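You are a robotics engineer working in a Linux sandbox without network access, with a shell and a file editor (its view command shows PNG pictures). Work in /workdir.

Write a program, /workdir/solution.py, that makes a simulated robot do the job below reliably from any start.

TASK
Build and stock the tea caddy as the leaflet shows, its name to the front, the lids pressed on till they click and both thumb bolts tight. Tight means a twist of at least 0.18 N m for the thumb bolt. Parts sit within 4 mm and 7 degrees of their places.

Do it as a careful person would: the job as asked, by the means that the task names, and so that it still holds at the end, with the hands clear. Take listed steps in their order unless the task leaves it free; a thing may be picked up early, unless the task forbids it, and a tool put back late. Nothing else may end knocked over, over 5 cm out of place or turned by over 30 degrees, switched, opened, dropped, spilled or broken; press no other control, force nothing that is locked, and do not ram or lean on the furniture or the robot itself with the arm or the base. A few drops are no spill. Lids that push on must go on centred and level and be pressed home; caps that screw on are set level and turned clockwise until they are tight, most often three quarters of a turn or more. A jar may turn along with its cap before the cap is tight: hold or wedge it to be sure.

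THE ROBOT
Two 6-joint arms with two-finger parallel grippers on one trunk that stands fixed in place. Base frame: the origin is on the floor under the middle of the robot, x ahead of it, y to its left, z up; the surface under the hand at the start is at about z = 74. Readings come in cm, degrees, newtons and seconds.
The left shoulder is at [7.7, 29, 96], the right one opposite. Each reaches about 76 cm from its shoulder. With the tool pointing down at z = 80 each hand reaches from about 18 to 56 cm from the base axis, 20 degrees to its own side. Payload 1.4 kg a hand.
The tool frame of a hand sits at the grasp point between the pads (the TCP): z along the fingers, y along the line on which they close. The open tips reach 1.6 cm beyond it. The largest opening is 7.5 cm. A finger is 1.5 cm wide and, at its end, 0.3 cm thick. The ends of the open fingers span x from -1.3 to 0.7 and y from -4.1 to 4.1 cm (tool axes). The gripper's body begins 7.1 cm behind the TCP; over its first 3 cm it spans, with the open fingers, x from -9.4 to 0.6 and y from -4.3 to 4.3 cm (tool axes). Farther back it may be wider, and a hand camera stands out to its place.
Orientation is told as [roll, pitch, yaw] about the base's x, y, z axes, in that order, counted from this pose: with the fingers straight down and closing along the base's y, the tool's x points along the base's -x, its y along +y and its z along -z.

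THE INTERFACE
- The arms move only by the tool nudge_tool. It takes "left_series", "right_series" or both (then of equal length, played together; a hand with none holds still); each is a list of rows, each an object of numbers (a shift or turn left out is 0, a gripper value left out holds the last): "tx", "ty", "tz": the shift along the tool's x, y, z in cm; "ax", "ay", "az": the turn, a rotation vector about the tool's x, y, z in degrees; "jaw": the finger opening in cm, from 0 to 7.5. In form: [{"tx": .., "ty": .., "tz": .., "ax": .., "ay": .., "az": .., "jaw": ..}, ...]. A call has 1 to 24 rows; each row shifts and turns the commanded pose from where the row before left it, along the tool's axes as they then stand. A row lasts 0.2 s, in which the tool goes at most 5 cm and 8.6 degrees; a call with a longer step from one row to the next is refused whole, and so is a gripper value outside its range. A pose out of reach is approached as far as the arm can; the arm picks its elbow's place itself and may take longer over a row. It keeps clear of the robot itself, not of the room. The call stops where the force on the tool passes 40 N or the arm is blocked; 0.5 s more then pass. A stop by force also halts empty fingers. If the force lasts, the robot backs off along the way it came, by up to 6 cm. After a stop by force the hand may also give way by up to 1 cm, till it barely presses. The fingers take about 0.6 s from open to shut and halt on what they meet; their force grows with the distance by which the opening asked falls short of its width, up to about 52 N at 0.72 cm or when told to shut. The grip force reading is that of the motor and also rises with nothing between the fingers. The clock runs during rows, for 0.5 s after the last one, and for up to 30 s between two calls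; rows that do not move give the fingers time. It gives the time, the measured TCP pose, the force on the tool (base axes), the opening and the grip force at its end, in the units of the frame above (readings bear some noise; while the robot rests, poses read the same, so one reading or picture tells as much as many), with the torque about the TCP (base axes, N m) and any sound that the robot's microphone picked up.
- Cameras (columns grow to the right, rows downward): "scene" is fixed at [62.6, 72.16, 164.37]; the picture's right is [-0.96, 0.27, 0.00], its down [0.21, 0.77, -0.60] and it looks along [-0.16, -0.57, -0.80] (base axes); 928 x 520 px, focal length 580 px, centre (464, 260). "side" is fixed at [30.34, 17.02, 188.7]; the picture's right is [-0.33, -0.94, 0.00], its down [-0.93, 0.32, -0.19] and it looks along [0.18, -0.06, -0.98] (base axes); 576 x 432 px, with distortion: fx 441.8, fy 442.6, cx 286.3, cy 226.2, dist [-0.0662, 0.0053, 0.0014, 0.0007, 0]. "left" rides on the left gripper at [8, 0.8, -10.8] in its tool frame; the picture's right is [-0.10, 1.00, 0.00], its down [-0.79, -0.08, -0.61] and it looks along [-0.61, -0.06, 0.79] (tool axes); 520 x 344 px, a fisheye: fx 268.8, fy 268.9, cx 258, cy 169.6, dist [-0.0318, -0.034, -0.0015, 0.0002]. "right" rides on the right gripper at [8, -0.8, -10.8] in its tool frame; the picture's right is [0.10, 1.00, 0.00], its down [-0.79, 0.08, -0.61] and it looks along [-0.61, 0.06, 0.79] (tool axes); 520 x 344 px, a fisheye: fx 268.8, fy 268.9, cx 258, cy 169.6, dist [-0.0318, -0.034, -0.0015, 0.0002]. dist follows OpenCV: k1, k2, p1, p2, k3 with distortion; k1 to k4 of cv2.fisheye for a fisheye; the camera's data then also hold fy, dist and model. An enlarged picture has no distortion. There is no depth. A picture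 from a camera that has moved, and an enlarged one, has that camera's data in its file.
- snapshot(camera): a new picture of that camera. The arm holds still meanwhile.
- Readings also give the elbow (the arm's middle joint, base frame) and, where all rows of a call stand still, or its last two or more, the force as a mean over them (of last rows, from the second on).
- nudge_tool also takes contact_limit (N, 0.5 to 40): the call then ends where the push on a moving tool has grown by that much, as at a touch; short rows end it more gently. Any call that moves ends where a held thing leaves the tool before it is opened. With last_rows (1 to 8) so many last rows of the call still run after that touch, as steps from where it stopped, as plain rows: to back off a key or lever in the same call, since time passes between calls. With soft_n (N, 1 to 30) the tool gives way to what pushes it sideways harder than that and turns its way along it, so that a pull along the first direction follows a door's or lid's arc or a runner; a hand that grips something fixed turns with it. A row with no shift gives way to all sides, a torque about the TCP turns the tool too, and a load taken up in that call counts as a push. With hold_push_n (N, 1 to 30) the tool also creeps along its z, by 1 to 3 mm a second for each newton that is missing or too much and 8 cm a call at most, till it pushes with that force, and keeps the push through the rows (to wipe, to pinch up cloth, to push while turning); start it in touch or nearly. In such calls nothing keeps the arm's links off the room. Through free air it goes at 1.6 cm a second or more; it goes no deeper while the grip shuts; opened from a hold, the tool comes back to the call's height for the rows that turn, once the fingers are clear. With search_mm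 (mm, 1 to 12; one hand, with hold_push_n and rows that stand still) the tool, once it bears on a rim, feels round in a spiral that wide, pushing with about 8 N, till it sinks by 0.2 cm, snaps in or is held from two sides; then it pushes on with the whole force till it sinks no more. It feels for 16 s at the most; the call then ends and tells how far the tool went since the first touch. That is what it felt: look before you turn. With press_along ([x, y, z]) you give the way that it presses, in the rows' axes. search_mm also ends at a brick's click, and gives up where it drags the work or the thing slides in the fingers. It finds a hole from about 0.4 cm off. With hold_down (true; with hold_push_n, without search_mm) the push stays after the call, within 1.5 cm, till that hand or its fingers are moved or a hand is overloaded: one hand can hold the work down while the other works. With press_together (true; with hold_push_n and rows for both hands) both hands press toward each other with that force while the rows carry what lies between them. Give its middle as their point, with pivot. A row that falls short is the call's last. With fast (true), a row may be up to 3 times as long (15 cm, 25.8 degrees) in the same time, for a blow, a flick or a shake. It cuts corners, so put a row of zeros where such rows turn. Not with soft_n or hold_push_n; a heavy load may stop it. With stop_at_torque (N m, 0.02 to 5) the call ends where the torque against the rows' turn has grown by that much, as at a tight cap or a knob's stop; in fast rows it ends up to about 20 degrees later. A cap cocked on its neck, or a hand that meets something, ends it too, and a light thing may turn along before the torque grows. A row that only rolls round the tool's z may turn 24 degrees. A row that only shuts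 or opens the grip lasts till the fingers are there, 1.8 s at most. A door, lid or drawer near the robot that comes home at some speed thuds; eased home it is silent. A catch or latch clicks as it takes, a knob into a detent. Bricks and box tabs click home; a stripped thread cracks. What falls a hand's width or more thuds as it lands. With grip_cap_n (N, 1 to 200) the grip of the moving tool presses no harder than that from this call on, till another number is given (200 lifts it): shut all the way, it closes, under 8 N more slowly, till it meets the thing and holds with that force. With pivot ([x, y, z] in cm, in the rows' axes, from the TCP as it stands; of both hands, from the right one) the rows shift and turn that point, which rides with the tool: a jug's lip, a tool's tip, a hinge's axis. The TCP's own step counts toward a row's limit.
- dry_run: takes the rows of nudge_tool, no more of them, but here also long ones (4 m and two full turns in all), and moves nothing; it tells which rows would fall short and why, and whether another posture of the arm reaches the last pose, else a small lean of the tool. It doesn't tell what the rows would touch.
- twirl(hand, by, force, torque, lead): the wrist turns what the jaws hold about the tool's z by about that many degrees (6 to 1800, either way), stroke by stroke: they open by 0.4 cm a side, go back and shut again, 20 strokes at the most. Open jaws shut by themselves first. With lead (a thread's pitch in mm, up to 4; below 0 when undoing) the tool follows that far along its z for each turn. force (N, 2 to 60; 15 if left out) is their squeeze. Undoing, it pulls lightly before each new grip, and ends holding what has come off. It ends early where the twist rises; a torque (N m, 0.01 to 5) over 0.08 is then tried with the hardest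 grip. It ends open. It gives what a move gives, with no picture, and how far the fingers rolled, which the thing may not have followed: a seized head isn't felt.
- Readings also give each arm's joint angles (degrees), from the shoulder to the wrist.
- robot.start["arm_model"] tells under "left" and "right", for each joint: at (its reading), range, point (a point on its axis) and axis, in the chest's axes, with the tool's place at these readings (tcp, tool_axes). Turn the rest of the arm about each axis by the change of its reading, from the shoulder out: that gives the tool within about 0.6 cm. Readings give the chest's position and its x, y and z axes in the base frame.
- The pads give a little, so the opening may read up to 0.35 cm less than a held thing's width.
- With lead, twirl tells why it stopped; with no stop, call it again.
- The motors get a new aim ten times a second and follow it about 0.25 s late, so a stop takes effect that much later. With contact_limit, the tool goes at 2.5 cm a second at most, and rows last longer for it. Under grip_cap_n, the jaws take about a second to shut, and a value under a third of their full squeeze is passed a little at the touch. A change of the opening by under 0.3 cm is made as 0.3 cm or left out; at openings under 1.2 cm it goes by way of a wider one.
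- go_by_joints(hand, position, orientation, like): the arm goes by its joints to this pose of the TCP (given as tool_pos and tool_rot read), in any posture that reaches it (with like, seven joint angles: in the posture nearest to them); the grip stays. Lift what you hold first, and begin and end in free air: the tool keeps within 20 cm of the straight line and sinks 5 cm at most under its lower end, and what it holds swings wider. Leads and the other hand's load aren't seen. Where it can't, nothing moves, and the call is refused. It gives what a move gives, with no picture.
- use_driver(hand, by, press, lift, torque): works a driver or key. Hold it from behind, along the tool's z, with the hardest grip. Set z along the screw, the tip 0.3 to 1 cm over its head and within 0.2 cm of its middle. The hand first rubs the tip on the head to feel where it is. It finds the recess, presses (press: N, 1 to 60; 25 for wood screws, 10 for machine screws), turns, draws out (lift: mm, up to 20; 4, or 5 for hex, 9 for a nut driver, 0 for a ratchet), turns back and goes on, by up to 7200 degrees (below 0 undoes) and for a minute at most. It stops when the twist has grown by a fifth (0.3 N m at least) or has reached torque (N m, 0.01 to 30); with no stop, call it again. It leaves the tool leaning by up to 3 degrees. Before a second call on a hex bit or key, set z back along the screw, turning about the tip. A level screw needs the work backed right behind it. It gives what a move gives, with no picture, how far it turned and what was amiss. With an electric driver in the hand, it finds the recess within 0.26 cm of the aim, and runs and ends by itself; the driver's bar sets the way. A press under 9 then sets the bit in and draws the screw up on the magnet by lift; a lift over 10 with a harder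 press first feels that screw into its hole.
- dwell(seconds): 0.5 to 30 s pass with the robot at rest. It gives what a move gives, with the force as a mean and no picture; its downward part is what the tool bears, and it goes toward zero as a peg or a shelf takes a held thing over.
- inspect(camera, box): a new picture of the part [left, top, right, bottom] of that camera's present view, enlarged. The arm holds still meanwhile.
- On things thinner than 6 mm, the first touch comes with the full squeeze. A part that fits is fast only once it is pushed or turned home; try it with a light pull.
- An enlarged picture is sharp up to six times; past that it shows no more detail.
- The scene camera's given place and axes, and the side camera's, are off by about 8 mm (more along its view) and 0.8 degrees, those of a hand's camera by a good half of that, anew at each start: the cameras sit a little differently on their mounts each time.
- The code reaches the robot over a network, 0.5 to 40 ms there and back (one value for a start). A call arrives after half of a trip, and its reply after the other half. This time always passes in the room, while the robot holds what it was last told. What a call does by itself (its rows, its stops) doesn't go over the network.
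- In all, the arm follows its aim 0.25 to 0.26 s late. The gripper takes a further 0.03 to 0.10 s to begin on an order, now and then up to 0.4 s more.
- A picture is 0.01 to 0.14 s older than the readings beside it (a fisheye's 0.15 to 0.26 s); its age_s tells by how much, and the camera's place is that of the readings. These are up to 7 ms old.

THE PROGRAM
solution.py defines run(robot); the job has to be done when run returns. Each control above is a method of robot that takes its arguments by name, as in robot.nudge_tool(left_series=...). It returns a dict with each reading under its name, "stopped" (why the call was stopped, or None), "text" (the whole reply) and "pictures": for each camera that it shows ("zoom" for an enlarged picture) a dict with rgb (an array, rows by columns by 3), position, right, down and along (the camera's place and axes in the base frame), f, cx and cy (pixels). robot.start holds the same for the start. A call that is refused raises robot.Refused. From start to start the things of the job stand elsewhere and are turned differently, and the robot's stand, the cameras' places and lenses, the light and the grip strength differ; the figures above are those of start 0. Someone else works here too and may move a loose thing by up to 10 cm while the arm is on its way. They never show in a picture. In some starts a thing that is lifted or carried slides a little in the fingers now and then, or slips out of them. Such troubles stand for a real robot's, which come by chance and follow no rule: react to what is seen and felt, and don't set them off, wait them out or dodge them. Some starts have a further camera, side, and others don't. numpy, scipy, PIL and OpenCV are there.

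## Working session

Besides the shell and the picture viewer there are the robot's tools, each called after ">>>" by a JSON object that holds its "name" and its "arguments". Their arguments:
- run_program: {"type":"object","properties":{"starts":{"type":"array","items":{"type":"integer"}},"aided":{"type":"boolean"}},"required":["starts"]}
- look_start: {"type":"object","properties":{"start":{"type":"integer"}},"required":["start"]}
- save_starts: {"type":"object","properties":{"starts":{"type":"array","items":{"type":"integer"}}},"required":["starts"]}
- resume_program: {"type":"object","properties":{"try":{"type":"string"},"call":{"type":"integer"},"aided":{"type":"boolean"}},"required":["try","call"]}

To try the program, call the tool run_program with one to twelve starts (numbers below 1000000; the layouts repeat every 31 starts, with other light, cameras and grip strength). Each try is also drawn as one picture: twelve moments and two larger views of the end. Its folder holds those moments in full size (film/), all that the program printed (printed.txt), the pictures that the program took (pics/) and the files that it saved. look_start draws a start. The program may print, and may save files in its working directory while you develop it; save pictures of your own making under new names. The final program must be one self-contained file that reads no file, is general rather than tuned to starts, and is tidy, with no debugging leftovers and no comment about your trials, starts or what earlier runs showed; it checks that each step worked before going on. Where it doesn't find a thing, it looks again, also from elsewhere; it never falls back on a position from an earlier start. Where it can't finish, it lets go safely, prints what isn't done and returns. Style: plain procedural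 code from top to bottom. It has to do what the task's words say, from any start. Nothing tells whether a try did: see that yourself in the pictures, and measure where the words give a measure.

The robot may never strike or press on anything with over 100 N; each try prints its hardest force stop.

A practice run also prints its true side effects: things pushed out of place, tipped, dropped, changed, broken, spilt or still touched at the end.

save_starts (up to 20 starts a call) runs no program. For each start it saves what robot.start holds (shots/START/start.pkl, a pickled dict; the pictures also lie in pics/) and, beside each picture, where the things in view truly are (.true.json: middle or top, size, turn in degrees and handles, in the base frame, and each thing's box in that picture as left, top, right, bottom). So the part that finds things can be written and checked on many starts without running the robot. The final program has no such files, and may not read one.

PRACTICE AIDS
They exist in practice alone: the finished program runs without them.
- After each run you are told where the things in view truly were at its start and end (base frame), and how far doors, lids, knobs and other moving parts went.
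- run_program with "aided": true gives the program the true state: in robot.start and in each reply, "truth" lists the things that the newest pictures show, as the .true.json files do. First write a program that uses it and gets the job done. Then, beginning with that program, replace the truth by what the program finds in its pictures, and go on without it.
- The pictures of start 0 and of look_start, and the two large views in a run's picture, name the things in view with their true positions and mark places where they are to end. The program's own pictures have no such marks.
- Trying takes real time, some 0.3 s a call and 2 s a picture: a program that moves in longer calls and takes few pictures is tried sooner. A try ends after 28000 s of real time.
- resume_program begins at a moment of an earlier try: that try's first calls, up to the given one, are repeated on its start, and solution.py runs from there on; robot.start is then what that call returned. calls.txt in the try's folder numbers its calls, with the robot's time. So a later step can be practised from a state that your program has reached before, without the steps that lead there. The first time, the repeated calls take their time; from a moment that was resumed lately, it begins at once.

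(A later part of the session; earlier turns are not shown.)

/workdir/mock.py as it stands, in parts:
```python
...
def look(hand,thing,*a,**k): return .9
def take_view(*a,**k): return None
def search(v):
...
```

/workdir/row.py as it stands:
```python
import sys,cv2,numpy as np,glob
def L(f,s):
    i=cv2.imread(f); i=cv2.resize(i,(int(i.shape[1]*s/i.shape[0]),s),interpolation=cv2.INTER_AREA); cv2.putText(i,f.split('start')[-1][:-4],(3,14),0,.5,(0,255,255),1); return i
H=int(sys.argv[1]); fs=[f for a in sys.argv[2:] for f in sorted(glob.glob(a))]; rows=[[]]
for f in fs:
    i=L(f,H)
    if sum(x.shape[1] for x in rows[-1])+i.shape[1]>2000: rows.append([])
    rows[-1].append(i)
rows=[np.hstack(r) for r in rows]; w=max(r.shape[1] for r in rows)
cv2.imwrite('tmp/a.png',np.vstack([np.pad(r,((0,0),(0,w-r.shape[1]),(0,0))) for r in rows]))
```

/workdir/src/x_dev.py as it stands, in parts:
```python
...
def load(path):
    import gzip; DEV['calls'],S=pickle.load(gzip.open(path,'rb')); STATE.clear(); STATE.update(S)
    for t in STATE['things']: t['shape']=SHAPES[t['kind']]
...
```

```bash
cd /workdir; for s in 6 4; do grep -n "PLAN" tmp/mock$s.txt | tail -3; tail -22 tmp/mock$s.txt | cut -c1-200; done
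```

```text
3267:3290/4026 PLAN beaker 1.9 left [30. 25.  0.] [-0.   -0.    6.48] direct 0s
3283:3306/4047 PLAN beaker 2.2 left [90. 40.  0.] [ 0.   -0.    6.52] direct 0s
3304:3327/4074 PLAN beaker 2.4 left [-15. -20.  -0.] [ 0.   -0.    6.33] direct 0s
4252/5114   drive l 2  True dq [-0.38 -1.57 -0.94  0.66 -0.67  0.55] eq [-0.42 -1.52 -0.95  0.61 -0.64  0.55] e [ 0.7  -0.29  0.86] F [0 0 0] o 5.1
4252/5114   drive l 2  True dq [ 0.42  1.52  0.95 -0.61  0.64 -0.55] eq [-0.42 -1.52 -0.95  0.61 -0.64  0.55] e [ 0.7  -0.29  0.86] F [0 0 0] o 5.1
4252/5114   drive l 2  True dq [-0.38 -1.57 -0.94  0.66 -0.67  0.55] eq [-0.42 -1.52 -0.95  0.61 -0.64  0.55] e [ 0.7  -0.29  0.86] F [0 0 0] o 5.1
4255/5117   drive l 2  True dq [ 0.42  1.52  0.95 -0.61  0.64 -0.55] eq [ 0.38  1.57  0.94 -0.66  0.67 -0.55] e [-0.71  0.33 -0.84] F [0 0 0] o 5.1
4255/5117   drive l 2  True dq [-0.38 -1.57 -0.94  0.66 -0.67  0.55] eq [ 0.38  1.57  0.94 -0.66  0.67 -0.55] e [-0.71  0.33 -0.84] F [0 0 0] o 5.1
4255/5117   drive l 2  True dq [ 0.42  1.52  0.95 -0.61  0.64 -0.55] eq [ 0.38  1.57  0.94 -0.66  0.67 -0.55] e [-0.71  0.33 -0.84] F [0 0 0] o 5.1
4258/5120   drive l 2  True dq [-0.38 -1.57 -0.94  0.66 -0.67  0.55] eq [-0.42 -1.52 -0.95  0.61 -0.64  0.55] e [ 0.7  -0.29  0.86] F [0 0 0] o 5.1
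4258/5120   drive l 2  True dq [ 0.42  1.52  0.95 -0.61  0.64 -0.55] eq [-0.42 -1.52 -0.95  0.61 -0.64  0.55] e [ 0.7  -0.29  0.86] F [0 0 0] o 5.1
4258/5120   drive l 2  True dq [-0.38 -1.57 -0.94  0.66 -0.67  0.55] eq [-0.42 -1.52 -0.95  0.61 -0.64  0.55] e [ 0.7  -0.29  0.86] F [0 0 0] o 5.1
4261/5123   drive l 2  True dq [ 0.42  1.52  0.95 -0.61  0.64 -0.55] eq [ 0.38  1.57  0.94 -0.66  0.67 -0.55] e [-0.71  0.33 -0.84] F [0 0 0] o 5.1
4261/5123   drive l 2  True dq [-0.38 -1.57 -0.94  0.66 -0.67  0.55] eq [ 0.38  1.57  0.94 -0.66  0.67 -0.55] e [-0.71  0.33 -0.84] F [0 0 0] o 5.1
4261/5123   drive l 2  True dq [ 0.42  1.52  0.95 -0.61  0.64 -0.55] eq [ 0.38  1.57  0.94 -0.66  0.67 -0.55] e [-0.71  0.33 -0.84] F [0 0 0] o 5.1
4264/5127   drive l 2  True dq [-0.38 -1.57 -0.94  0.66 -0.67  0.55] eq [-0.42 -1.52 -0.95  0.61 -0.64  0.55] e [ 0.7  -0.29  0.86] F [0 0 0] o 5.1
4264/5127   drive l 2  True dq [ 0.42  1.52  0.95 -0.61  0.64 -0.55] eq [-0.42 -1.52 -0.95  0.61 -0.64  0.55] e [ 0.7  -0.29  0.86] F [0 0 0] o 5.1
4264/5127   drive l 2  True dq [-0.38 -1.57 -0.94  0.66 -0.67  0.55] eq [-0.42 -1.52 -0.95  0.61 -0.64  0.55] e [ 0.7  -0.29  0.86] F [0 0 0] o 5.1
4267/5130   drive l 2  True dq [ 0.42  1.52  0.95 -0.61  0.64 -0.55] eq [ 0.38  1.57  0.94 -0.66  0.67 -0.55] e [-0.71  0.33 -0.84] F [0 0 0] o 5.1
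4267/5130   drive l 2  True dq [-0.38 -1.57 -0.94  0.66 -0.67  0.55] eq [ 0.38  1.57  0.94 -0.66  0.67 -0.55] e [-0.71  0.33 -0.84] F [0 0 0] o 5.1
4267/5130   drive l 2  True dq [ 0.42  1.52  0.95 -0.61  0.64 -0.55] eq [ 0.38  1.57  0.94 -0.66  0.67 -0.55] e [-0.71  0.33 -0.84] F [0 0 0] o 5.1
4270/5133   drive l 2  True dq [-0.2  -1.57 -0.93  0.65 -0.32  0.28] eq [-0.44 -1.52 -0.95  0.62 -0.67  0.57] e [ 0.67 -0.3   0.83] F [0 0 0] o 5.1
4270/5133   drive l 2  True dq [ 0.19  1.52  0.96 -0.62  0.29 -0.25] eq [-0.44 -1.52 -0.95  0.62 -0.67  0.57] e [ 0.67 -0.3   0.83] F [0 0 0] o 5.1
4270/5133   drive l 2  True dq [-0.01 -2.27 -0.83  3.1   0.   -0.01] eq [-0.44 -1.52 -0.95  0.62 -0.67  0.57] e [ 0.67 -0.3   0.83] F [0 0 0] o 5.1
4271/5138   drive r 19  True dq [-16.14  -2.12  -4.43   3.26  24.59  46.94] eq [0.31 1.25 0.2  0.1  0.59 0.81] e [ 0.03 -0.02 -0.5 ] F [0 0 0] o 7.5
573:573/879 PLAN creamer 4.1 right [-105.   25.    0.] [-0.    0.    4.18] direct 15s
589:589/900 PLAN creamer 4.2 right [67. 40.  0.] [-0.    0.    4.22] direct 15s
1706:1710/2178 PLAN cocoa 2.0 left [-125.   50.    0.] [-0.   -0.    4.21] direct 1s
1692/2158   drive r 2  True dq [-0.43 -1.59 -0.9   0.64  0.68 -0.55] eq [-0.37 -1.5  -0.98  0.63  0.63 -0.54] e [ 0.83 -0.2   1.23] F [0 0 0] o 5.1
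1692/2158   drive r 2  True dq [ 0.37  1.5   0.98 -0.63 -0.63  0.54] eq [-0.37 -1.5  -0.98  0.63  0.63 -0.54] e [ 0.83 -0.2   1.23] F [0 0 0] o 5.1
1692/2158   drive r 2  True dq [-0.43 -1.59 -0.9   0.64  0.68 -0.55] eq [-0.37 -1.5  -0.98  0.63  0.63 -0.54] e [ 0.83 -0.2   1.23] F [0 0 0] o 5.1
1695/2162   drive r 2  True dq [ 0.37  1.5   0.98 -0.63 -0.63  0.54] eq [ 0.43  1.59  0.9  -0.64 -0.68  0.55] e [-0.84  0.23 -1.22] F [0 0 0] o 5.1
1695/2162   drive r 2  True dq [-0.43 -1.59 -0.9   0.64  0.68 -0.55] eq [ 0.43  1.59  0.9  -0.64 -0.68  0.55] e [-0.84  0.23 -1.22] F [0 0 0] o 5.1
1695/2162   drive r 2  True dq [ 0.37  1.5   0.98 -0.63 -0.63  0.54] eq [ 0.43  1.59  0.9  -0.64 -0.68  0.55] e [-0.84  0.23 -1.22] F [0 0 0] o 5.1
1698/2165   drive r 2  True dq [-0.43 -1.59 -0.9   0.64  0.68 -0.55] eq [-0.37 -1.5  -0.98  0.63  0.63 -0.54] e [ 0.83 -0.2   1.23] F [0 0 0] o 5.1
1698/2165   drive r 2  True dq [ 0.37  1.5   0.98 -0.63 -0.63  0.54] eq [-0.37 -1.5  -0.98  0.63  0.63 -0.54] e [ 0.83 -0.2   1.23] F [0 0 0] o 5.1
1698/2165   drive r 2  True dq [-0.43 -1.59 -0.9   0.64  0.68 -0.55] eq [-0.37 -1.5  -0.98  0.63  0.63 -0.54] e [ 0.83 -0.2   1.23] F [0 0 0] o 5.1
1701/2168   drive r 2  True dq [ 0.37  1.5   0.98 -0.63 -0.63  0.54] eq [ 0.43  1.59  0.9  -0.64 -0.68  0.55] e [-0.84  0.23 -1.22] F [0 0 0] o 5.1
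1701/2168   drive r 2  True dq [-0.43 -1.59 -0.9   0.64  0.68 -0.55] eq [ 0.43  1.59  0.9  -0.64 -0.68  0.55] e [-0.84  0.23 -1.22] F [0 0 0] o 5.1
1701/2168   drive r 2  True dq [ 0.37  1.5   0.98 -0.63 -0.63  0.54] eq [ 0.43  1.59  0.9  -0.64 -0.68  0.55] e [-0.84  0.23 -1.22] F [0 0 0] o 5.1
1704/2172   drive r 2  True dq [-0.43 -1.59 -0.9   0.64  0.68 -0.55] eq [-0.37 -1.5  -0.98  0.63  0.63 -0.54] e [ 0.83 -0.2   1.23] F [0 0 0] o 5.1
1704/2172   drive r 2  True dq [ 0.37  1.5   0.98 -0.63 -0.63  0.54] eq [-0.37 -1.5  -0.98  0.63  0.63 -0.54] e [ 0.83 -0.2   1.23] F [0 0 0] o 5.1
1704/2172   drive r 2  True dq [-0.43 -1.59 -0.9   0.64  0.68 -0.55] eq [-0.37 -1.5  -0.98  0.63  0.63 -0.54] e [ 0.83 -0.2   1.23] F [0 0 0] o 5.1
1707/2175   drive r 2  True dq [ 0.37  1.5   0.98 -0.63 -0.63  0.54] eq [ 0.43  1.59  0.9  -0.64 -0.68  0.55] e [-0.84  0.23 -1.22] F [0 0 0] o 5.1
1707/2175   drive r 2  True dq [-0.43 -1.59 -0.9   0.64  0.68 -0.55] eq [ 0.43  1.59  0.9  -0.64 -0.68  0.55] e [-0.84  0.23 -1.22] F [0 0 0] o 5.1
1707/2175   drive r 2  True dq [ 0.37  1.5   0.98 -0.63 -0.63  0.54] eq [ 0.43  1.59  0.9  -0.64 -0.68  0.55] e [-0.84  0.23 -1.22] F [0 0 0] o 5.1
1710/2178   drive r 2  True dq [-0.2  -1.57 -0.93  0.65  0.34 -0.28] eq [-0.39 -1.5  -0.98  0.63  0.66 -0.57] e [ 0.8  -0.21  1.21] F [0 0 0] o 5.1
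1710/2178   drive r 2  True dq [ 0.15  1.49  0.99 -0.64 -0.28  0.22] eq [-0.39 -1.5  -0.98  0.63  0.66 -0.57] e [ 0.8  -0.21  1.21] F [0 0 0] o 5.1
1710/2178   drive r 3  True dq [-0.   -2.84 -1.01  3.85  0.   -0.  ] eq [-0.39 -1.5  -0.98  0.63  0.66 -0.57] e [ 0.8  -0.21  1.21] F [0 0 0] o 5.1
1710/2178 PLAN cocoa 2.0 left [-125.   50.    0.] [-0.   -0.    4.21] direct 1s
```

```bash
cd /workdir; sed -i 's/^def take_view(\*a,\*\*k): return None/def take_view(*a,**k): return None\nFRICTION=FRICTION*0/' mock.py; (OMP_NUM_THREADS=1 timeout 500 python3 mock.py 6 1 5 & OMP_NUM_THREADS=1 timeout 500 python3 mock.py 4 2 8; wait) 2>&1 | tail -20
```

```text
  File "/workdir/mock.py", line 44, in <module>
    r=[fill(seat,seats) for seat in seats]
       ~~~~^^^^^^^^^^^^
  File "<string>", line 1661, in fill
  File "<string>", line 1325, in relocate
  File "<string>", line 1314, in survey
  File "<string>", line 1066, in calibrate_camera
  File "<string>", line 67, in fit
  File "<string>", line 625, in fit
  File "<string>", line 429, in edges
TypeError: 'NoneType' object is not subscriptable
Bolt tight: 0.30 N m.
Bolt tight: 0.30 N m.
4 ...................... 393 754 real 33
Bolt tight: 0.30 N m.
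Bolt tight: 0.30 N m.
2 ...................... 355 679 real 26
Bolt tight: 0.30 N m.
Bolt tight: 0.30 N m.
8 ...................... 376 720 real 34
```

```bash
cd /workdir; python3 - <<'E'
import pickle
for s in (0,1,2,3,4,5,6,8,10,13,14,18):
    S=pickle.load(open(f'tmp/S{s}.pkl','rb')); print(s,[t['kind'] for t in S['things'] if not t['known']],end='; ')
E
tail -3 tmp/mock6.txt | cut -c1-150; grep -c . tmp/mock4.txt; grep "PLAN" tmp/mock4.txt | cut -c1-100
```

```text
0 []; 1 []; 2 []; 3 []; 4 []; 5 []; 6 ['lid']; 8 []; 10 []; 13 []; 14 []; 18 []; 174/337   drive l 5  True dq [-0.04 -1.42 -6.49  7.92 -0.01 -0.04] eq [ 0.04 -0.    0.   -0.    0.01  0.04] e [-0.02 -0.03 -0.  ] F [0 0 0] o 5.699999
176/344   drive l 33  True dq [-80.4  -68.85  51.86  22.66   1.36  -5.97] eq [ 0.   -0.   -0.    0.   -0.03  0.06] e [ 0.01 -0.01  0.  ] F [0 0 0] o 7
177/349   drive r 19  True dq [-15.66  -3.39  -3.89   2.82  25.56  47.55] eq [ 0.  0. -0.  0.  0.  0.] e [ 0.  0. -0.] F [0 0 0] o 7.5
321
0/0 PLAN long divider 0.9 left [-99.  10.   0.] [-0.   -0.    2.06] direct 1s
14/28 PLAN short divider 1.6 left [-10.  30.   0.] [ 2.6 -0.   2.2] direct 1s
26/50 PLAN short divider 1.9 left [-10.  35.  -0.] [2.6  0.   2.21] direct 1s
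38/72 PLAN short divider 1.5 right [-10.  25.  -0.] [2.6  0.   2.18] direct 0s
51/98 PLAN sugar 0.9 left [-93.  15.   0.] [-0.    0.    4.11] direct 0s
67/130 PLAN coffee 1.1 left [-74.  20.   0.] [0.   0.   4.15] direct 0s
81/155 PLAN creamer 2.7 right [-33.  -5.   0.] [-0.   -0.    3.98] [36.84 -6.   74.  ] 8s
94/181 PLAN creamer 0.8 left [-90.  10.   0.] [ 0.   -0.    4.06] direct 0s
108/208 PLAN cocoa 2.2 left [-125.   40.    0.] [-0.   -0.    4.22] direct 1s
122/234 PLAN black tea 0.5 left [30. 10.  0.] [ 0.   -0.    6.36] direct 0s
135/258 PLAN green tea 0.6 left [30. 10.  0.] [ 0.   -0.    6.36] direct 0s
148/282 PLAN camomile 0.6 left [60. 10.  0.] [0.   0.   6.36] direct 0s
162/309 PLAN beaker 0.8 left [ 0. 15.  0.] [0.   0.   6.41] direct 0s
175/332 PLAN lid 0.5 left [30. 10.  0.] [ 0.   -0.    2.26] direct 1s
188/355 PLAN lid 1.0 left [60. 10.  0.] [0.   0.   2.26] direct 1s
202/379 PLAN lid 1.1 left [30.  5.  0.] [-0.    0.    2.21] direct 0s
215/401 PLAN post 2.0 right [ 4. 10. -0.] [0.   0.   8.16] [ 30.84 -12.    74.  ] 1s
228/427 PLAN post 0.7 left [-90.  15.   0.] [ 0.   -0.    8.21] direct 0s
243/458 PLAN post 0.9 right [ 4. 15. -0.] [0.   0.   8.21] direct 0s
256/483 PLAN bar 1.4 left [-89.  10.  -6.] [ 0.   -0.8   1.68] direct 3s
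270/511 PLAN bolt 3.5 right [ 4. 35. -0.] [ 0.    0.   13.46] [43.73  3.43 76.3 ] 1s
283/542 PLAN bolt 1.1 left [-30.  30.   0.] [-0.    0.   13.45] direct 1s
297/576 PLAN bolt 1.3 right [ 4. 35. -0.] [-0.   -0.   13.46] direct 0s
```

>>> {"name": "run_program", "arguments": {"starts": [2,4,7,9], "aided": true}}

```text
start 2: the program ran to its end; ended at 665 s after 431 calls; force stops 0; side effects: caddy creamer is still touched; picture: runs/026_start2/film.png
truly, at the start (base frame, cm): tea caddy middle [47.6, -0.2, 76.0], turned -95.0 degrees; long divider middle [34.9, 3.8, 75.8], turned -86.0 degrees; short divider middle [51.8, -22.3, 75.8], turned -90.0 degrees; short divider middle [51.8, -26.5, 75.8], turned -90.0 degrees; short divider middle [51.8, -30.7, 75.8], turned -90.0 degrees; sugar carton middle [69.4, -25.7, 76.3], turned -2.0 degrees; coffee carton middle [39.4, -33.7, 76.3], turned 1.0 degrees; creamer carton middle [71.3, -35.1, 76.3], turned 81.0 degrees; cocoa carton middle [40.9, -52.6, 76.3], turned 135.0 degrees; black tea tin middle [66.3, 33.3, 77.7], turned -154.0 degrees; green tea tin middle [60.7, 12.6, 77.7], turned 111.0 degrees; camomile tin middle [26.9, 36.8, 77.7], turned 171.0 degrees; spoon beaker middle [49.7, 23.9, 77.7], turned -172.0 degrees; handle post middle [50.3, -38.3, 79.2], turned -89.0 degrees; handle post middle [50.4, -43.9, 79.2], turned -89.0 degrees; handle bar middle [30.2, -32.8, 75.0], turned -79.0 degrees
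truly, at the end (base frame, cm): tea caddy middle [47.6, -0.2, 76.0], turned -95.0 degrees; long divider middle [47.6, -0.2, 76.6], turned -95.0 degrees; short divider middle [47.6, -0.1, 76.6], turned -95.0 degrees; short divider middle [48.1, 5.7, 76.6], turned -95.0 degrees; short divider middle [47.1, -5.9, 76.6], turned -95.0 degrees; sugar carton middle [45.4, 8.8, 77.5], turned 85.0 degrees; coffee carton middle [45.2, 0.9, 80.4], turned 72.0 degrees; creamer carton middle [45.7, -2.0, 84.6], turned 84.0 degrees; cocoa carton middle [40.9, -52.6, 76.3], turned 135.0 degrees; black tea tin middle [66.3, 33.3, 77.7], turned -154.0 degrees; green tea tin middle [60.7, 12.6, 77.7], turned 111.0 degrees; camomile tin middle [26.9, 36.8, 77.7], turned 171.0 degrees; spoon beaker middle [49.7, 23.9, 77.7], turned -172.0 degrees; handle post middle [44.7, -39.9, 79.2], turned -59.0 degrees; handle post middle [47.6, -44.8, 79.2], turned -59.0 degrees; handle bar middle [30.2, -32.8, 75.0], turned -79.0 degrees
survey True; FAILED 5 coffee; FAILED 6 creamer;

start 4: the program ran to its end; ended at 1588 s after 1004 calls; force stops 1, the hardest at 40 N; side effects: none; picture: runs/026_start4/film.png
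truly, at the start (base frame, cm): tea caddy middle [44.2, 17.1, 76.0], turned -90.0 degrees; long divider middle [31.7, 8.0, 75.8], turned -99.0 degrees; short divider middle [54.8, -5.2, 75.8], turned -100.0 degrees; short divider middle [54.1, -9.4, 75.8], turned -100.0 degrees; short divider middle [53.4, -13.5, 75.8], turned -100.0 degrees; sugar carton middle [39.2, -9.3, 76.3], turned 87.0 degrees; coffee carton middle [32.7, -17.0, 76.3], turned 106.0 degrees; creamer carton middle [27.1, -32.5, 76.3], turned 57.0 degrees; cocoa carton middle [21.5, -20.5, 76.3], turned -127.0 degrees; black tea tin middle [49.6, 48.1, 77.7], turned -63.0 degrees; green tea tin middle [39.6, 52.3, 77.7], turned -175.0 degrees; camomile tin middle [25.5, 56.2, 77.7], turned 120.0 degrees; spoon beaker middle [56.6, 32.3, 77.7], turned -134.0 degrees; handle post middle [53.9, -23.8, 79.2], turned -86.0 degrees; handle post middle [54.3, -29.4, 79.2], turned -86.0 degrees; handle bar middle [22.4, 5.6, 75.0], turned -90.0 degrees
truly, at the end (base frame, cm): tea caddy middle [43.9, 17.1, 76.0], turned -91.0 degrees; long divider middle [43.9, 17.2, 76.6], turned -91.0 degrees; short divider middle [44.0, 22.9, 76.6], turned -91.0 degrees; short divider middle [43.9, 17.1, 76.6], turned -91.0 degrees; short divider middle [43.8, 11.3, 76.6], turned -91.0 degrees; sugar carton middle [41.3, 25.8, 77.5], turned 179.0 degrees; coffee carton middle [41.1, 20.2, 77.5], turned 88.0 degrees; creamer carton middle [41.0, 14.3, 77.5], turned 89.0 degrees; cocoa carton middle [40.8, 8.6, 77.5], turned -91.0 degrees; black tea tin middle [46.9, 25.6, 78.9], turned -80.0 degrees; green tea tin middle [46.9, 19.8, 78.9], turned 93.0 degrees; camomile tin middle [46.7, 14.0, 78.9], turned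 1.0 degrees; spoon beaker middle [46.5, 8.3, 78.9], turned 165.0 degrees; handle post middle [44.1, 31.3, 81.6], turned -1.0 degrees; handle post middle [43.6, 2.9, 81.6], turned -91.0 degrees; handle bar middle [43.9, 17.1, 86.8], turned -91.0 degrees
survey True; Bolt tight: 0.51 N m.
True; Bolt tight: 0.49 N m.
True;

start 7: the program ran to its end; ended at 1181 s after 742 calls; force stops 0; side effects: caddy creamer is still touched; picture: runs/026_start7/film.png
truly, at the start (base frame, cm): tea caddy middle [41.7, 5.5, 76.0], turned -88.0 degrees; long divider middle [30.7, 6.6, 75.8], turned -88.0 degrees; short divider middle [53.4, -18.4, 75.8], turned -81.0 degrees; short divider middle [54.0, -22.5, 75.8], turned -81.0 degrees; short divider middle [54.6, -26.7, 75.8], turned -81.0 degrees; sugar carton middle [35.5, -22.7, 76.3], turned 18.0 degrees; coffee carton middle [36.1, -32.9, 76.3], turned 91.0 degrees; creamer carton middle [33.6, -46.3, 76.3], turned -63.0 degrees; cocoa carton middle [26.8, -25.5, 76.3], turned -87.0 degrees; black tea tin middle [55.8, 12.7, 77.7], turned 25.0 degrees; green tea tin middle [43.1, 33.6, 77.7], turned -18.0 degrees; camomile tin middle [40.8, 47.4, 77.7], turned -89.0 degrees; spoon beaker middle [51.5, 33.4, 77.7], turned -9.0 degrees; handle post middle [48.9, -34.3, 79.2], turned -79.0 degrees; handle post middle [49.9, -39.8, 79.2], turned -79.0 degrees; handle bar middle [22.1, 10.3, 75.0], turned -90.0 degrees
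truly, at the end (base frame, cm): tea caddy middle [41.7, 5.5, 76.0], turned -88.0 degrees; long divider middle [41.7, 5.5, 76.6], turned -88.0 degrees; short divider middle [41.7, 5.6, 76.6], turned -88.0 degrees; short divider middle [41.4, 11.4, 76.6], turned -88.0 degrees; short divider middle [42.0, -0.3, 76.6], turned -88.0 degrees; sugar carton middle [38.5, 14.1, 77.5], turned 2.0 degrees; coffee carton middle [39.1, 2.5, 78.6], turned -178.0 degrees; creamer carton middle [39.5, 2.8, 84.3], turned 179.0 degrees; cocoa carton middle [26.8, -25.5, 76.3], turned -87.0 degrees; black tea tin middle [55.8, 12.7, 77.7], turned 25.0 degrees; green tea tin middle [43.1, 33.6, 77.7], turned -18.0 degrees; camomile tin middle [40.8, 47.4, 77.7], turned -89.0 degrees; spoon beaker middle [51.5, 33.4, 77.7], turned -9.0 degrees; handle post middle [48.9, -34.3, 79.2], turned -79.0 degrees; handle post middle [49.9, -39.8, 79.2], turned -79.0 degrees; handle bar middle [22.1, 10.3, 75.0], turned -90.0 degrees
survey True; FAILED 5 coffee; FAILED 6 creamer;

start 9: the program ran to its end; ended at 844 s after 530 calls; force stops 0; side effects: caddy base is still touched; caddy coffee is still touched; picture: runs/026_start9/film.png
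truly, at the start (base frame, cm): tea caddy middle [46.3, 6.6, 76.0], turned -95.0 degrees; long divider middle [29.4, 2.1, 75.8], turned -89.0 degrees; short divider middle [37.4, -17.6, 75.8], turned -87.0 degrees; short divider middle [37.6, -21.8, 75.8], turned -87.0 degrees; short divider middle [37.9, -26.0, 75.8], turned -87.0 degrees; sugar carton middle [27.7, -38.9, 76.3], turned 73.0 degrees; coffee carton middle [38.8, -44.2, 76.3], turned -128.0 degrees; creamer carton middle [22.9, -19.8, 76.3], turned -87.0 degrees; cocoa carton middle [21.4, -31.6, 76.3], turned -1.0 degrees; black tea tin middle [52.7, 42.5, 77.7], turned -12.0 degrees; green tea tin middle [51.9, 33.9, 77.7], turned -3.0 degrees; camomile tin middle [25.3, 43.3, 77.7], turned -14.0 degrees; spoon beaker middle [40.3, 35.6, 77.7], turned 140.0 degrees; handle post middle [46.8, -32.2, 79.2], turned -90.0 degrees; handle post middle [46.8, -37.8, 79.2], turned -90.0 degrees; handle bar middle [21.7, 6.5, 75.0], turned 84.0 degrees
truly, at the end (base frame, cm): tea caddy middle [46.2, 8.9, 76.0], turned -96.0 degrees; long divider middle [46.2, 8.9, 76.6], turned -96.0 degrees; short divider middle [46.8, 14.7, 76.6], turned -96.0 degrees; short divider middle [46.2, 8.9, 76.6], turned -96.0 degrees; short divider middle [45.7, 3.1, 76.6], turned -96.0 degrees; sugar carton middle [44.3, 17.9, 77.5], turned -96.0 degrees; coffee carton middle [43.3, 13.5, 82.1], turned -2.0 degrees; creamer carton middle [22.9, -19.8, 76.3], turned -87.0 degrees; cocoa carton middle [21.4, -31.6, 76.3], turned -1.0 degrees; black tea tin middle [52.7, 42.5, 77.7], turned -12.0 degrees; green tea tin middle [51.9, 33.9, 77.7], turned -3.0 degrees; camomile tin middle [25.3, 43.3, 77.7], turned -14.0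 degrees; spoon beaker middle [40.3, 35.6, 77.7], turned 140.0 degrees; handle post middle [46.8, -32.2, 79.2], turned -90.0 degrees; handle post middle [46.8, -37.8, 79.2], turned -90.0 degrees; handle bar middle [21.7, 6.5, 75.0], turned 84.0 degrees
survey True; FAILED 5 coffee;
```

View /workdir/runs/026_start4/film.png

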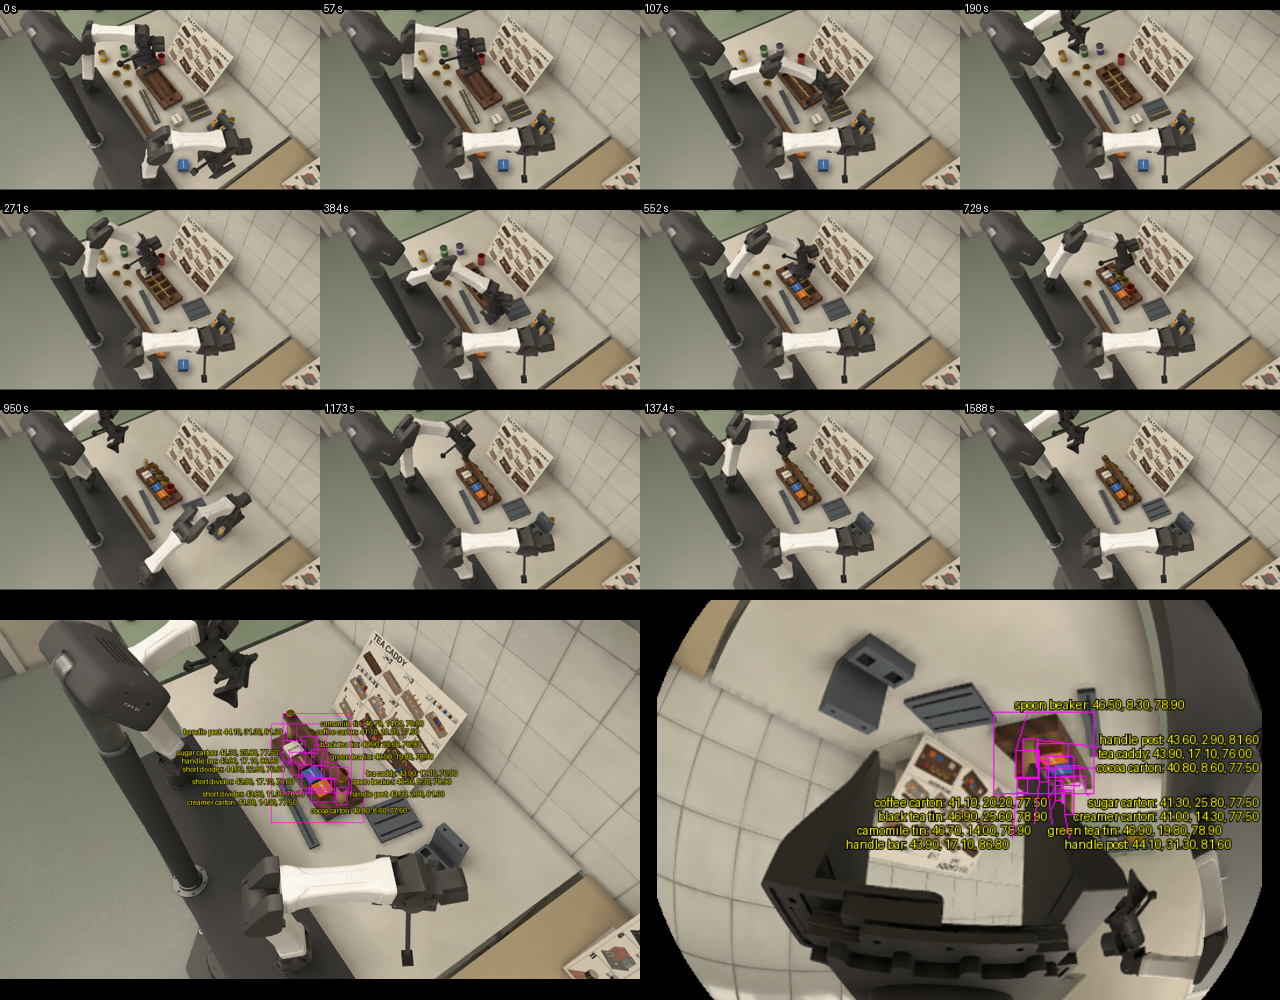

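```bash
cd /workdir; for s in 2 7 9; do echo == $s; awk '/MARK 4/,/MARK 5/' runs/026_start$s/log.txt | grep -v "  drive" | cut -c1-235 | head -24; done
```

```text
== 2
220/345 MARK 4 real 750
220/345 PLAN coffee 1.1 right [ 0. 20. -0.] [-0.   -0.    4.15] direct 0s
223/352 look#44 coffee 1.00  ri1.00/50 d [-0.01 -0.05  0.    0.    0.   -0.12] at [34.35 -5.39  0.   -0.    0.   95.23] 
225/355 look#45 coffee 0.98  ri0.98/57 d [ 0.04 -0.03  0.    0.    0.   -0.03] at [34.41 -5.41  0.   -0.    0.   95.12] 
230/361 look#46 coffee 0.96  ri0.96/45 d [ 0.21  0.01 -0.14  0.02 -1.08 -0.02] at [34.51 -5.17  1.53 -0.08 -1.56 94.95] true [34.19 -5.24  1.7 ] yaw 95 tilt 0
235/368 look#47 coffee 0.93 x5 ri0.93/28 d [ 0.06  0.01 -0.03  0.11 -0.26  0.03] at [  -2.92   -2.97    6.02   -0.12   -0.17 -179.86] true [-2.64 -3.04  6.2 ] yaw -180 tilt 2
236/368 look#48 tray 0.89  ri0.89/199 d [-0.02  0.01  0.   -0.   -0.    0.  ] at [0. 0. 0. 0. 0. 0.] 
244/378 look#49 coffee 0.66 x5 ri0.66/21 d [-0.01  0.   -0.02  0.02  0.22 -0.01] at [  -2.98   -2.86    4.48   -0.13    0.21 -179.98] true [-2.76 -2.85  4.7 ] yaw -180 tilt 2
249/387 look#50 coffee 0.81 x2 ri0.81/31 d [ 0.1   0.11  0.61  1.13 -6.76  1.19] at [  -3.     -3.01    1.81    1.07   -6.77 -178.87] true [-2.76 -2.85  1.2 ] yaw -180 tilt 0
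249/387 PLAN coffee 1.0 left [-94.   3.  -1.] [0.   0.   4.06] direct 0s
252/395   find long rack True [34.91  3.74] [34.62  3.27]
252/395   find creamer True [ 70.92 -35.85] [ 70.95 -35.96]
254/401 look#51 coffee 0.61 x2 le0.85/313 d [ 0.28 -0.11 -0.22 -0.4  -1.02 -0.46] at [  -3.4    -2.9     1.56    0.79   -8.16 -179.38] true [-2.76 -2.85  1.2 ] yaw -180 tilt 0
256/404 look#52 coffee 0.71  le0.82/321 d [-0.01 -0.03  0.02 -0.39  0.   -0.24] at [  -3.39   -2.87    1.57    0.44   -8.16 -179.61] true [-2.76 -2.85  1.2 ] yaw -180 tilt 0
262/412 look#53 coffee 0.68  le0.68/29 d [-0.23 -0.1  -0.2  -0.12  3.36 -0.21] at [ -2.98  -2.66   5.27   0.49  -4.83 179.7 ] true [-2.77 -2.75  5.2 ] yaw -180 tilt 1
266/416 look#54 coffee 0.69 x5 le0.69/24 d [-0.36  0.06 -0.22  0.08  4.12  0.24] at [  -2.42   -2.89    6.29   -0.22    4.34 -179.75] true [-2.75 -2.95  6.4 ] yaw -180 tilt 5
267/416 look#55 tray 0.88  le0.88/231 d [ 0.05  0.02  0.    0.   -0.    0.04] at [ 0.  0.  0.  0.  0. -0.] 
274/426 look#56 coffee 0.49 x2 le0.70/20 ri0.49/61 sc0.40/39 d [-0.28  0.08 -0.3   0.09  0.45 -0.05] at [  -2.72   -2.84    4.01    0.14    0.52 -179.96] true [-3.17 -2.79  4.5 ] yaw -180 tilt 1
278/431 look#57 coffee 0.45 x2 le0.43/22 ri0.51/52 sc0.36/36 d [-0.43  0.12 -0.33  0.02  0.88  0.32] at [  -2.46   -3.04    4.14    0.21    0.87 -179.75] true [-3.36 -2.9   4.9 ] yaw -180 tilt 0
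286/440 look#58 coffee 0.43 x2 le0.42/24 ri0.47/55 sc0.38/36 d [-0.31  0.1  -0.36  0.02 -0.72  0.11] at [ -2.57  -3.04   4.15   0.09  -0.83 179.95] true [-3.67 -2.83  5.3 ] yaw -180 tilt 1
292/449 look#59 coffee 0.34 x2 le0.09/27 ri0.41/60 sc0.41/43 d [-0.46 -0.03 -0.38 -0.21  1.09 -0.02] at [ -2.1   -3.06   4.36  -0.14   1.08 179.89] true [-3.77 -2.84  5.9 ] yaw 179 tilt 0
297/455 look#60 coffee 0.44 x4 le0.33/28 ri0.50/53 d [-0.18  0.17 -0.26  0.12 -0.85 -0.06] at [ -2.65  -3.1    4.1    0.15  -0.72 179.8 ] true [-4.28 -2.68  5.9 ] yaw 179 tilt 1
305/464 look#61 coffee 0.35 x4 le0.29/26 sc0.39/35 d [-0.05  0.08 -0.02  0.26  1.08  0.21] at [  -2.87   -3.01    4.23    0.24    1.05 -179.78] true [-4.69 -2.62  5.9 ] yaw -180 tilt 0
313/473 look#62 coffee 0.43 x6 le0.43/18 d [-0.01  0.    0.   -0.01 -0.01 -0.03] at [  -2.93   -2.45    4.83   -0.57    0.22 -179.77] true [-4.63 -2.11  6.6 ] yaw -180 tilt 1
== 7
233/367 MARK 4 real 804
233/367 PLAN coffee 1.0 right [ 2. 10. -0.] [-0.   -0.    4.06] direct 0s
235/372   find lid False [25.28 36.7 ] 
237/377 look#49 coffee 1.00  ri1.00/51 d [ 0.02  0.03  0.    0.    0.   -0.25] at [38.44 -7.16 -0.    0.   -0.   89.14] 
239/380 look#50 coffee 1.00  ri1.00/61 d [ 0.   -0.    0.    0.    0.   -0.05] at [38.46 -7.21 -0.    0.   -0.   89.02] 
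244/385 look#51 coffee 0.95  ri0.95/49 d [ 0.07  0.   -0.08 -0.12 -0.73  0.03] at [38.4  -7.    1.53 -0.16 -1.37 88.98] true [38.08 -6.83  1.6 ] yaw -180 tilt 1
248/393 look#52 coffee 0.88 x3 ri0.88/23 d [ 0.04 -0.   -0.07  0.09  0.09 -0.04] at [  -2.77   -2.75    5.7     0.53    0.92 -179.76] true [-2.7  -2.81  5.9 ] yaw -90 tilt 2
249/393 look#53 tray 0.95  ri0.95/217 d [ 0.02  0.01  0.   -0.   -0.    0.06] at [ 0.  0.  0.  0.  0. -0.] 
256/401 look#54 coffee 0.81 x3 ri0.81/29 d [ 0.01 -0.01  0.04 -0.06 -0.29 -0.  ] at [  -2.84   -2.96    4.46    0.24    0.04 -179.78] true [-2.71 -3.01  4.6 ] yaw -90 tilt 1
261/409 look#55 coffee 0.53 x2 ri0.53/13 d [ 0.89  0.38  0.4  -2.13  7.54 -0.11] at [ -3.79  -3.28   1.6   -2.14   7.54 179.74] true [-2.8 -2.9  1.2] yaw -90 tilt 0
261/409 PLAN coffee 0.8 left [-88.  18.   2.] [-0.   -0.    4.06] direct 0s
264/417   find lid False [25.28 36.7 ] 
266/422 look#56 coffee 0.30 x2 le0.78/293 d [-0.06  0.01  0.04  0.11  0.09  0.18] at [ -3.55  -3.33   1.53  -1.52  10.23 179.78] true [-2.8 -2.9  1.2] yaw -90 tilt 0
270/422   find tray True [41.26  5.72] [41.26  5.73]
270/422   find lid True [25.29 36.69] [24.41 36.55]
270/422 PLAN coffee 1.2 right [92. 15. -2.] [-0.   -0.    4.18] direct 1s
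275/439 look#57 coffee 0.50 x2 ri0.81/254 d [-0.1   0.02 -0.04 -0.03  0.96  0.24] at [ -3.39  -3.32   1.54  -1.65  11.48 179.94] true [-2.8 -2.9  1.2] yaw -90 tilt 0
277/442 look#58 coffee 0.50 x2 ri0.80/315 d [-0.01  0.02  0.01  0.01  0.24 -0.13] at [ -3.38  -3.34   1.56  -1.67  11.72 179.81] true [-2.8 -2.9  1.2] yaw -90 tilt 0
282/450 look#59 coffee 0.49 x2 ri0.49/36 d [-0.54  0.11 -0.46  0.32  3.04 -0.24] at [ -2.57  -3.08   5.28  -2.07  15.33 179.16] true [-2.81 -3.2   5.2 ] yaw -89 tilt 4
285/454 look#60 coffee 0.38 x2 ri0.34/38 le0.40/89 d [ 0.79  0.02 -0.33  0.    0.98  0.19] at [  -3.96   -3.08    6.11   -0.39    0.89 -179.64] true [-2.71 -3.11  6.3 ] yaw -89 tilt 19
286/454 look#61 tray 0.83  ri0.83/188 d [-0.04  0.03  0.    0.   -0.    0.12] at [ 0.  0.  0.  0.  0. -0.] 
290/459 look#62 coffee 0.65 x6 ri0.65/48 d [-1.36 -0.05  0.59  0.09  2.73  0.01] at [  -1.54   -2.81    5.08    0.11    2.51 -179.73] true [-1.7  -2.84  4.7 ] yaw -89 tilt 20
295/466 look#63 coffee 0.79 x4 ri0.79/37 d [  1.18  -0.04  -0.32   0.14 -23.79   0.04] at [ -3.9   -2.69   3.98   0.21 -23.66 179.64] true [-2.7  -2.71  3.9 ] yaw -89 tilt 23
303/474   register ['scene'] True 0.58 of 1056
== 9
186/340 MARK 4 real 716
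186/340 PLAN coffee 1.3 right [-39.  25.  -0.] [ 0.   -0.    4.18] direct 0s
189/350 look#41 coffee 0.99  ri0.99/57 d [-0.07  0.15  0.    0.    0.    0.  ] at [ 51.48  -2.77  -0.     0.     0.   147.13] 
191/352 look#42 coffee 0.98  ri0.98/66 d [-0.02 -0.02  0.    0.    0.   -0.06] at [ 51.51  -2.76  -0.     0.     0.   147.07] 
195/357 look#43 coffee 0.93  ri0.93/55 d [ 0.01 -0.06 -0.07  0.55  0.03 -0.14] at [ 51.7   -2.71   1.46   0.31   0.01 146.82] true [51.37 -3.13  1.6 ] yaw -33 tilt 0
200/367 look#44 coffee 0.62 x4 ri0.89/32 sc0.50/74 d [ 0.04  0.06  0.03  0.47 -0.18  0.77] at [ -2.56  -3.03   5.91   0.68  -0.13 -89.04] true [-2.35 -2.92  6.  ] yaw 90 tilt 0
201/367 look#45 tray 0.75  ri0.75/207 d [ 0.01 -0.06  0.   -0.    0.    0.19] at [0. 0. 0. 0. 0. 0.] 
208/376 look#46 coffee 0.56 x4 ri0.69/32 sc0.44/48 d [ 0.01 -0.    0.01 -0.14 -0.07  0.26] at [ -2.92  -2.99   4.52  -0.15  -0.05 -89.52] true [-2.76 -2.85  4.6 ] yaw 89 tilt 1
213/386 look#47 coffee 0.63 x2 ri0.63/26 d [-0.06  0.01  0.61 -5.76  0.97 -0.33] at [ -2.89  -2.84   1.81  -5.76   0.95 -90.37] true [-2.87 -2.76  1.2 ] yaw 89 tilt 0
213/386 PLAN coffee 0.9 left [-96.   4.   1.] [-0.   -0.    4.06] direct 1s
218/400 look#48 coffee 0.36 x2 le0.76/321 d [-0.04 -0.08 -0.05 -0.26  0.01 -0.16] at [ -3.05  -2.81   1.73  -6.33   0.85 -90.49] true [-2.87 -2.76  1.2 ] yaw 89 tilt 0
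222/400   find tray True [47.57  6.31] [47.54  6.3 ]
222/400 PLAN coffee 1.3 right [84. 31. -2.] [-0.   -0.    4.18] direct 1s
227/417 look#49 coffee 0.71  ri0.92/228 d [-0.   -0.1   0.02 -0.14 -0.14  0.2 ] at [ -3.13  -2.77   1.77  -6.43   1.4  -91.07] true [-2.87 -2.76  1.2 ] yaw 89 tilt 0
229/420 look#50 coffee 0.76  ri0.76/293 d [ 0.    0.02 -0.15  0.15 -0.23  0.13] at [ -3.12  -2.77   1.62  -6.28   1.19 -90.91] true [-2.87 -2.76  1.2 ] yaw 89 tilt 0
234/427 look#51 coffee 0.71  ri0.71/32 d [-0.03  0.3  -0.43  4.94 -0.27 -0.04] at [ -2.74  -3.03   5.04  -1.01   0.41 -90.93] true [-2.64 -3.14  5.1 ] yaw 89 tilt 0
238/431 look#52 coffee 0.44 x2 ri0.70/33 le0.39/95 sc0.40/63 d [ 0.02  0.13  0.03  0.35 -0.57  0.45] at [ -2.63  -2.95   6.37   0.17  -0.34 -89.42] true [-2.75 -2.95  6.4 ] yaw 89 tilt 1
239/431 look#53 tray 0.77  ri0.77/207 d [ 0.01 -0.05  0.   -0.    0.    0.13] at [0. 0. 0. 0. 0. 0.] 
247/440 look#54 coffee 0.77 x4 ri0.62/43 sc0.78/78 d [-0.31  0.72  0.2  -2.06  0.55 -0.71] at [ -2.24  -2.4    4.53  -2.38   0.8  -90.65] true [-3.07 -2.78  4.3 ] yaw 89 tilt 1
255/449 look#55 coffee 0.48 x4 ri0.58/36 sc0.41/51 d [ 0.01 -0.01  0.03  0.06 -0.17  0.13] at [ -2.83  -2.87   4.41   0.19  -0.06 -90.06] true [-3.74 -3.14  4.1 ] yaw 89 tilt 3
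257/455   TEXT nudge_tool the right tool went since the first touch: [0.03, 0.08, -0.02]
257/471   press 8 {'search_mm': 4} [-0.04  0.14 -0.07] [-1.1, -5.0, 10.2]
260/471 look#56 coffee 0.44 x4 ri0.55/34 sc0.37/54 d [ 0.02 -0.05 -0.01  0.21 -0.21 -0.  ] at [ -2.95  -2.77   4.34   0.66   0.6  -90.94] true [-3.85 -3.05  4.1 ] yaw 88 tilt 3
264/477 look#57 coffee 0.50 x4 ri0.65/32 sc0.40/53 d [ 0.01  0.24  0.17  4.67  0.07 -0.07] at [ -2.7   -2.79   4.54   5.33   0.62 -91.18] true [-3.85 -3.05  4.1 ] yaw 88 tilt 3
```

```bash
cd /workdir; export OMP_NUM_THREADS=1; ls -la runs/026_start*/rec.pkl; time python3 replay.py runs/026_start9 1 3 2>&1 | tail; cut -c1-200 tmp/replay_026_start9.txt | tail -5; grep "look#[123] " runs/026_start9/log.txt | cut -c1-200;  python3 row.py 420 runs/026_start9/ov/04[467]_*.jpg runs/026_start2/ov/050_0.jpg runs/026_start7/ov/055_0.jpg
```

```text
-rw-r--r-- 1 agent agent  79786019 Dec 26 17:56 runs/026_start2/rec.pkl
-rw-r--r-- 1 agent agent 133834750 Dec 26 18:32 runs/026_start4/rec.pkl
-rw-r--r-- 1 agent agent 108860237 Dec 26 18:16 runs/026_start7/rec.pkl
-rw-r--r-- 1 agent agent 109700836 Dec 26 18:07 runs/026_start9/rec.pkl
19/71 look#1 long divider 0.75  le0.99/208 ri0.87/239 sc0.49/299 d [ 0.03  0.03 -0.08  0.43 -0.11 -0.  ] at [   6.08  -16.58    0.32    0.43   -0.11 -173.99] true [  5.96 -16.44   0.4 ] yaw 6 tilt 0
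23/76   register ['right'] True 0.61 of 202
23/76 look#2 long divider 0.80  le0.98/245 sc0.56/279 ri0.91/214 d [ 0.04  0.03 -0.06  0.6   0.01  0.06] at [   6.03  -16.65    0.27    1.03   -0.11 -173.9 ] true [  5.96 -16.44   0.4 ] yaw 6 tilt 0
30/84 look#3 long divider 0.68  le0.65/60 sc0.73/128 ri0.63/68 d [-0.01  0.07  0.14  0.05  0.14  0.08] at [   6.19  -16.63    2.77    0.97    0.46 -173.81] true [  6.06 -16.43   2.7 ] yaw 6 tilt 0
34/91 look#4 long divider 0.58 x2 le0.53/48 ri0.67/122 sc0.52/156 d [ 0.06 -0.01  0.26 -0.09 -0.02 -0.11] at [  0.41   0.27   6.28  -0.62  -0.15 179.75] true [0.48 0.24 6.1 ] yaw -1 tilt 1
22/71 look#1 long divider 0.75  le0.99/208 ri0.87/239 sc0.50/300 d [ 0.03  0.03 -0.08  0.44 -0.12 -0.  ] at [   6.07  -16.58    0.32    0.44   -0.12 -174.  ] true [  5.96 -16.44   0.4 ] yaw 6 tilt 0
26/76 look#2 long divider 0.80  le0.98/245 sc0.56/278 ri0.91/214 d [ 0.04  0.03 -0.05  0.59  0.03  0.06] at [   6.04  -16.65    0.27    1.03   -0.09 -173.9 ] true [  5.96 -16.44   0.4 ] yaw 6 tilt 0
33/84 look#3 long divider 0.66  le0.67/71 sc0.72/128 ri0.52/68 d [0.01 0.07 0.13 0.27 0.16 0.07] at [   6.18  -16.65    2.75    1.18    0.49 -173.8 ] true [  6.06 -16.43   2.7 ] yaw 6 tilt 0
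real	0m39.405s
user	0m38.829s
sys	0m0.467s
```

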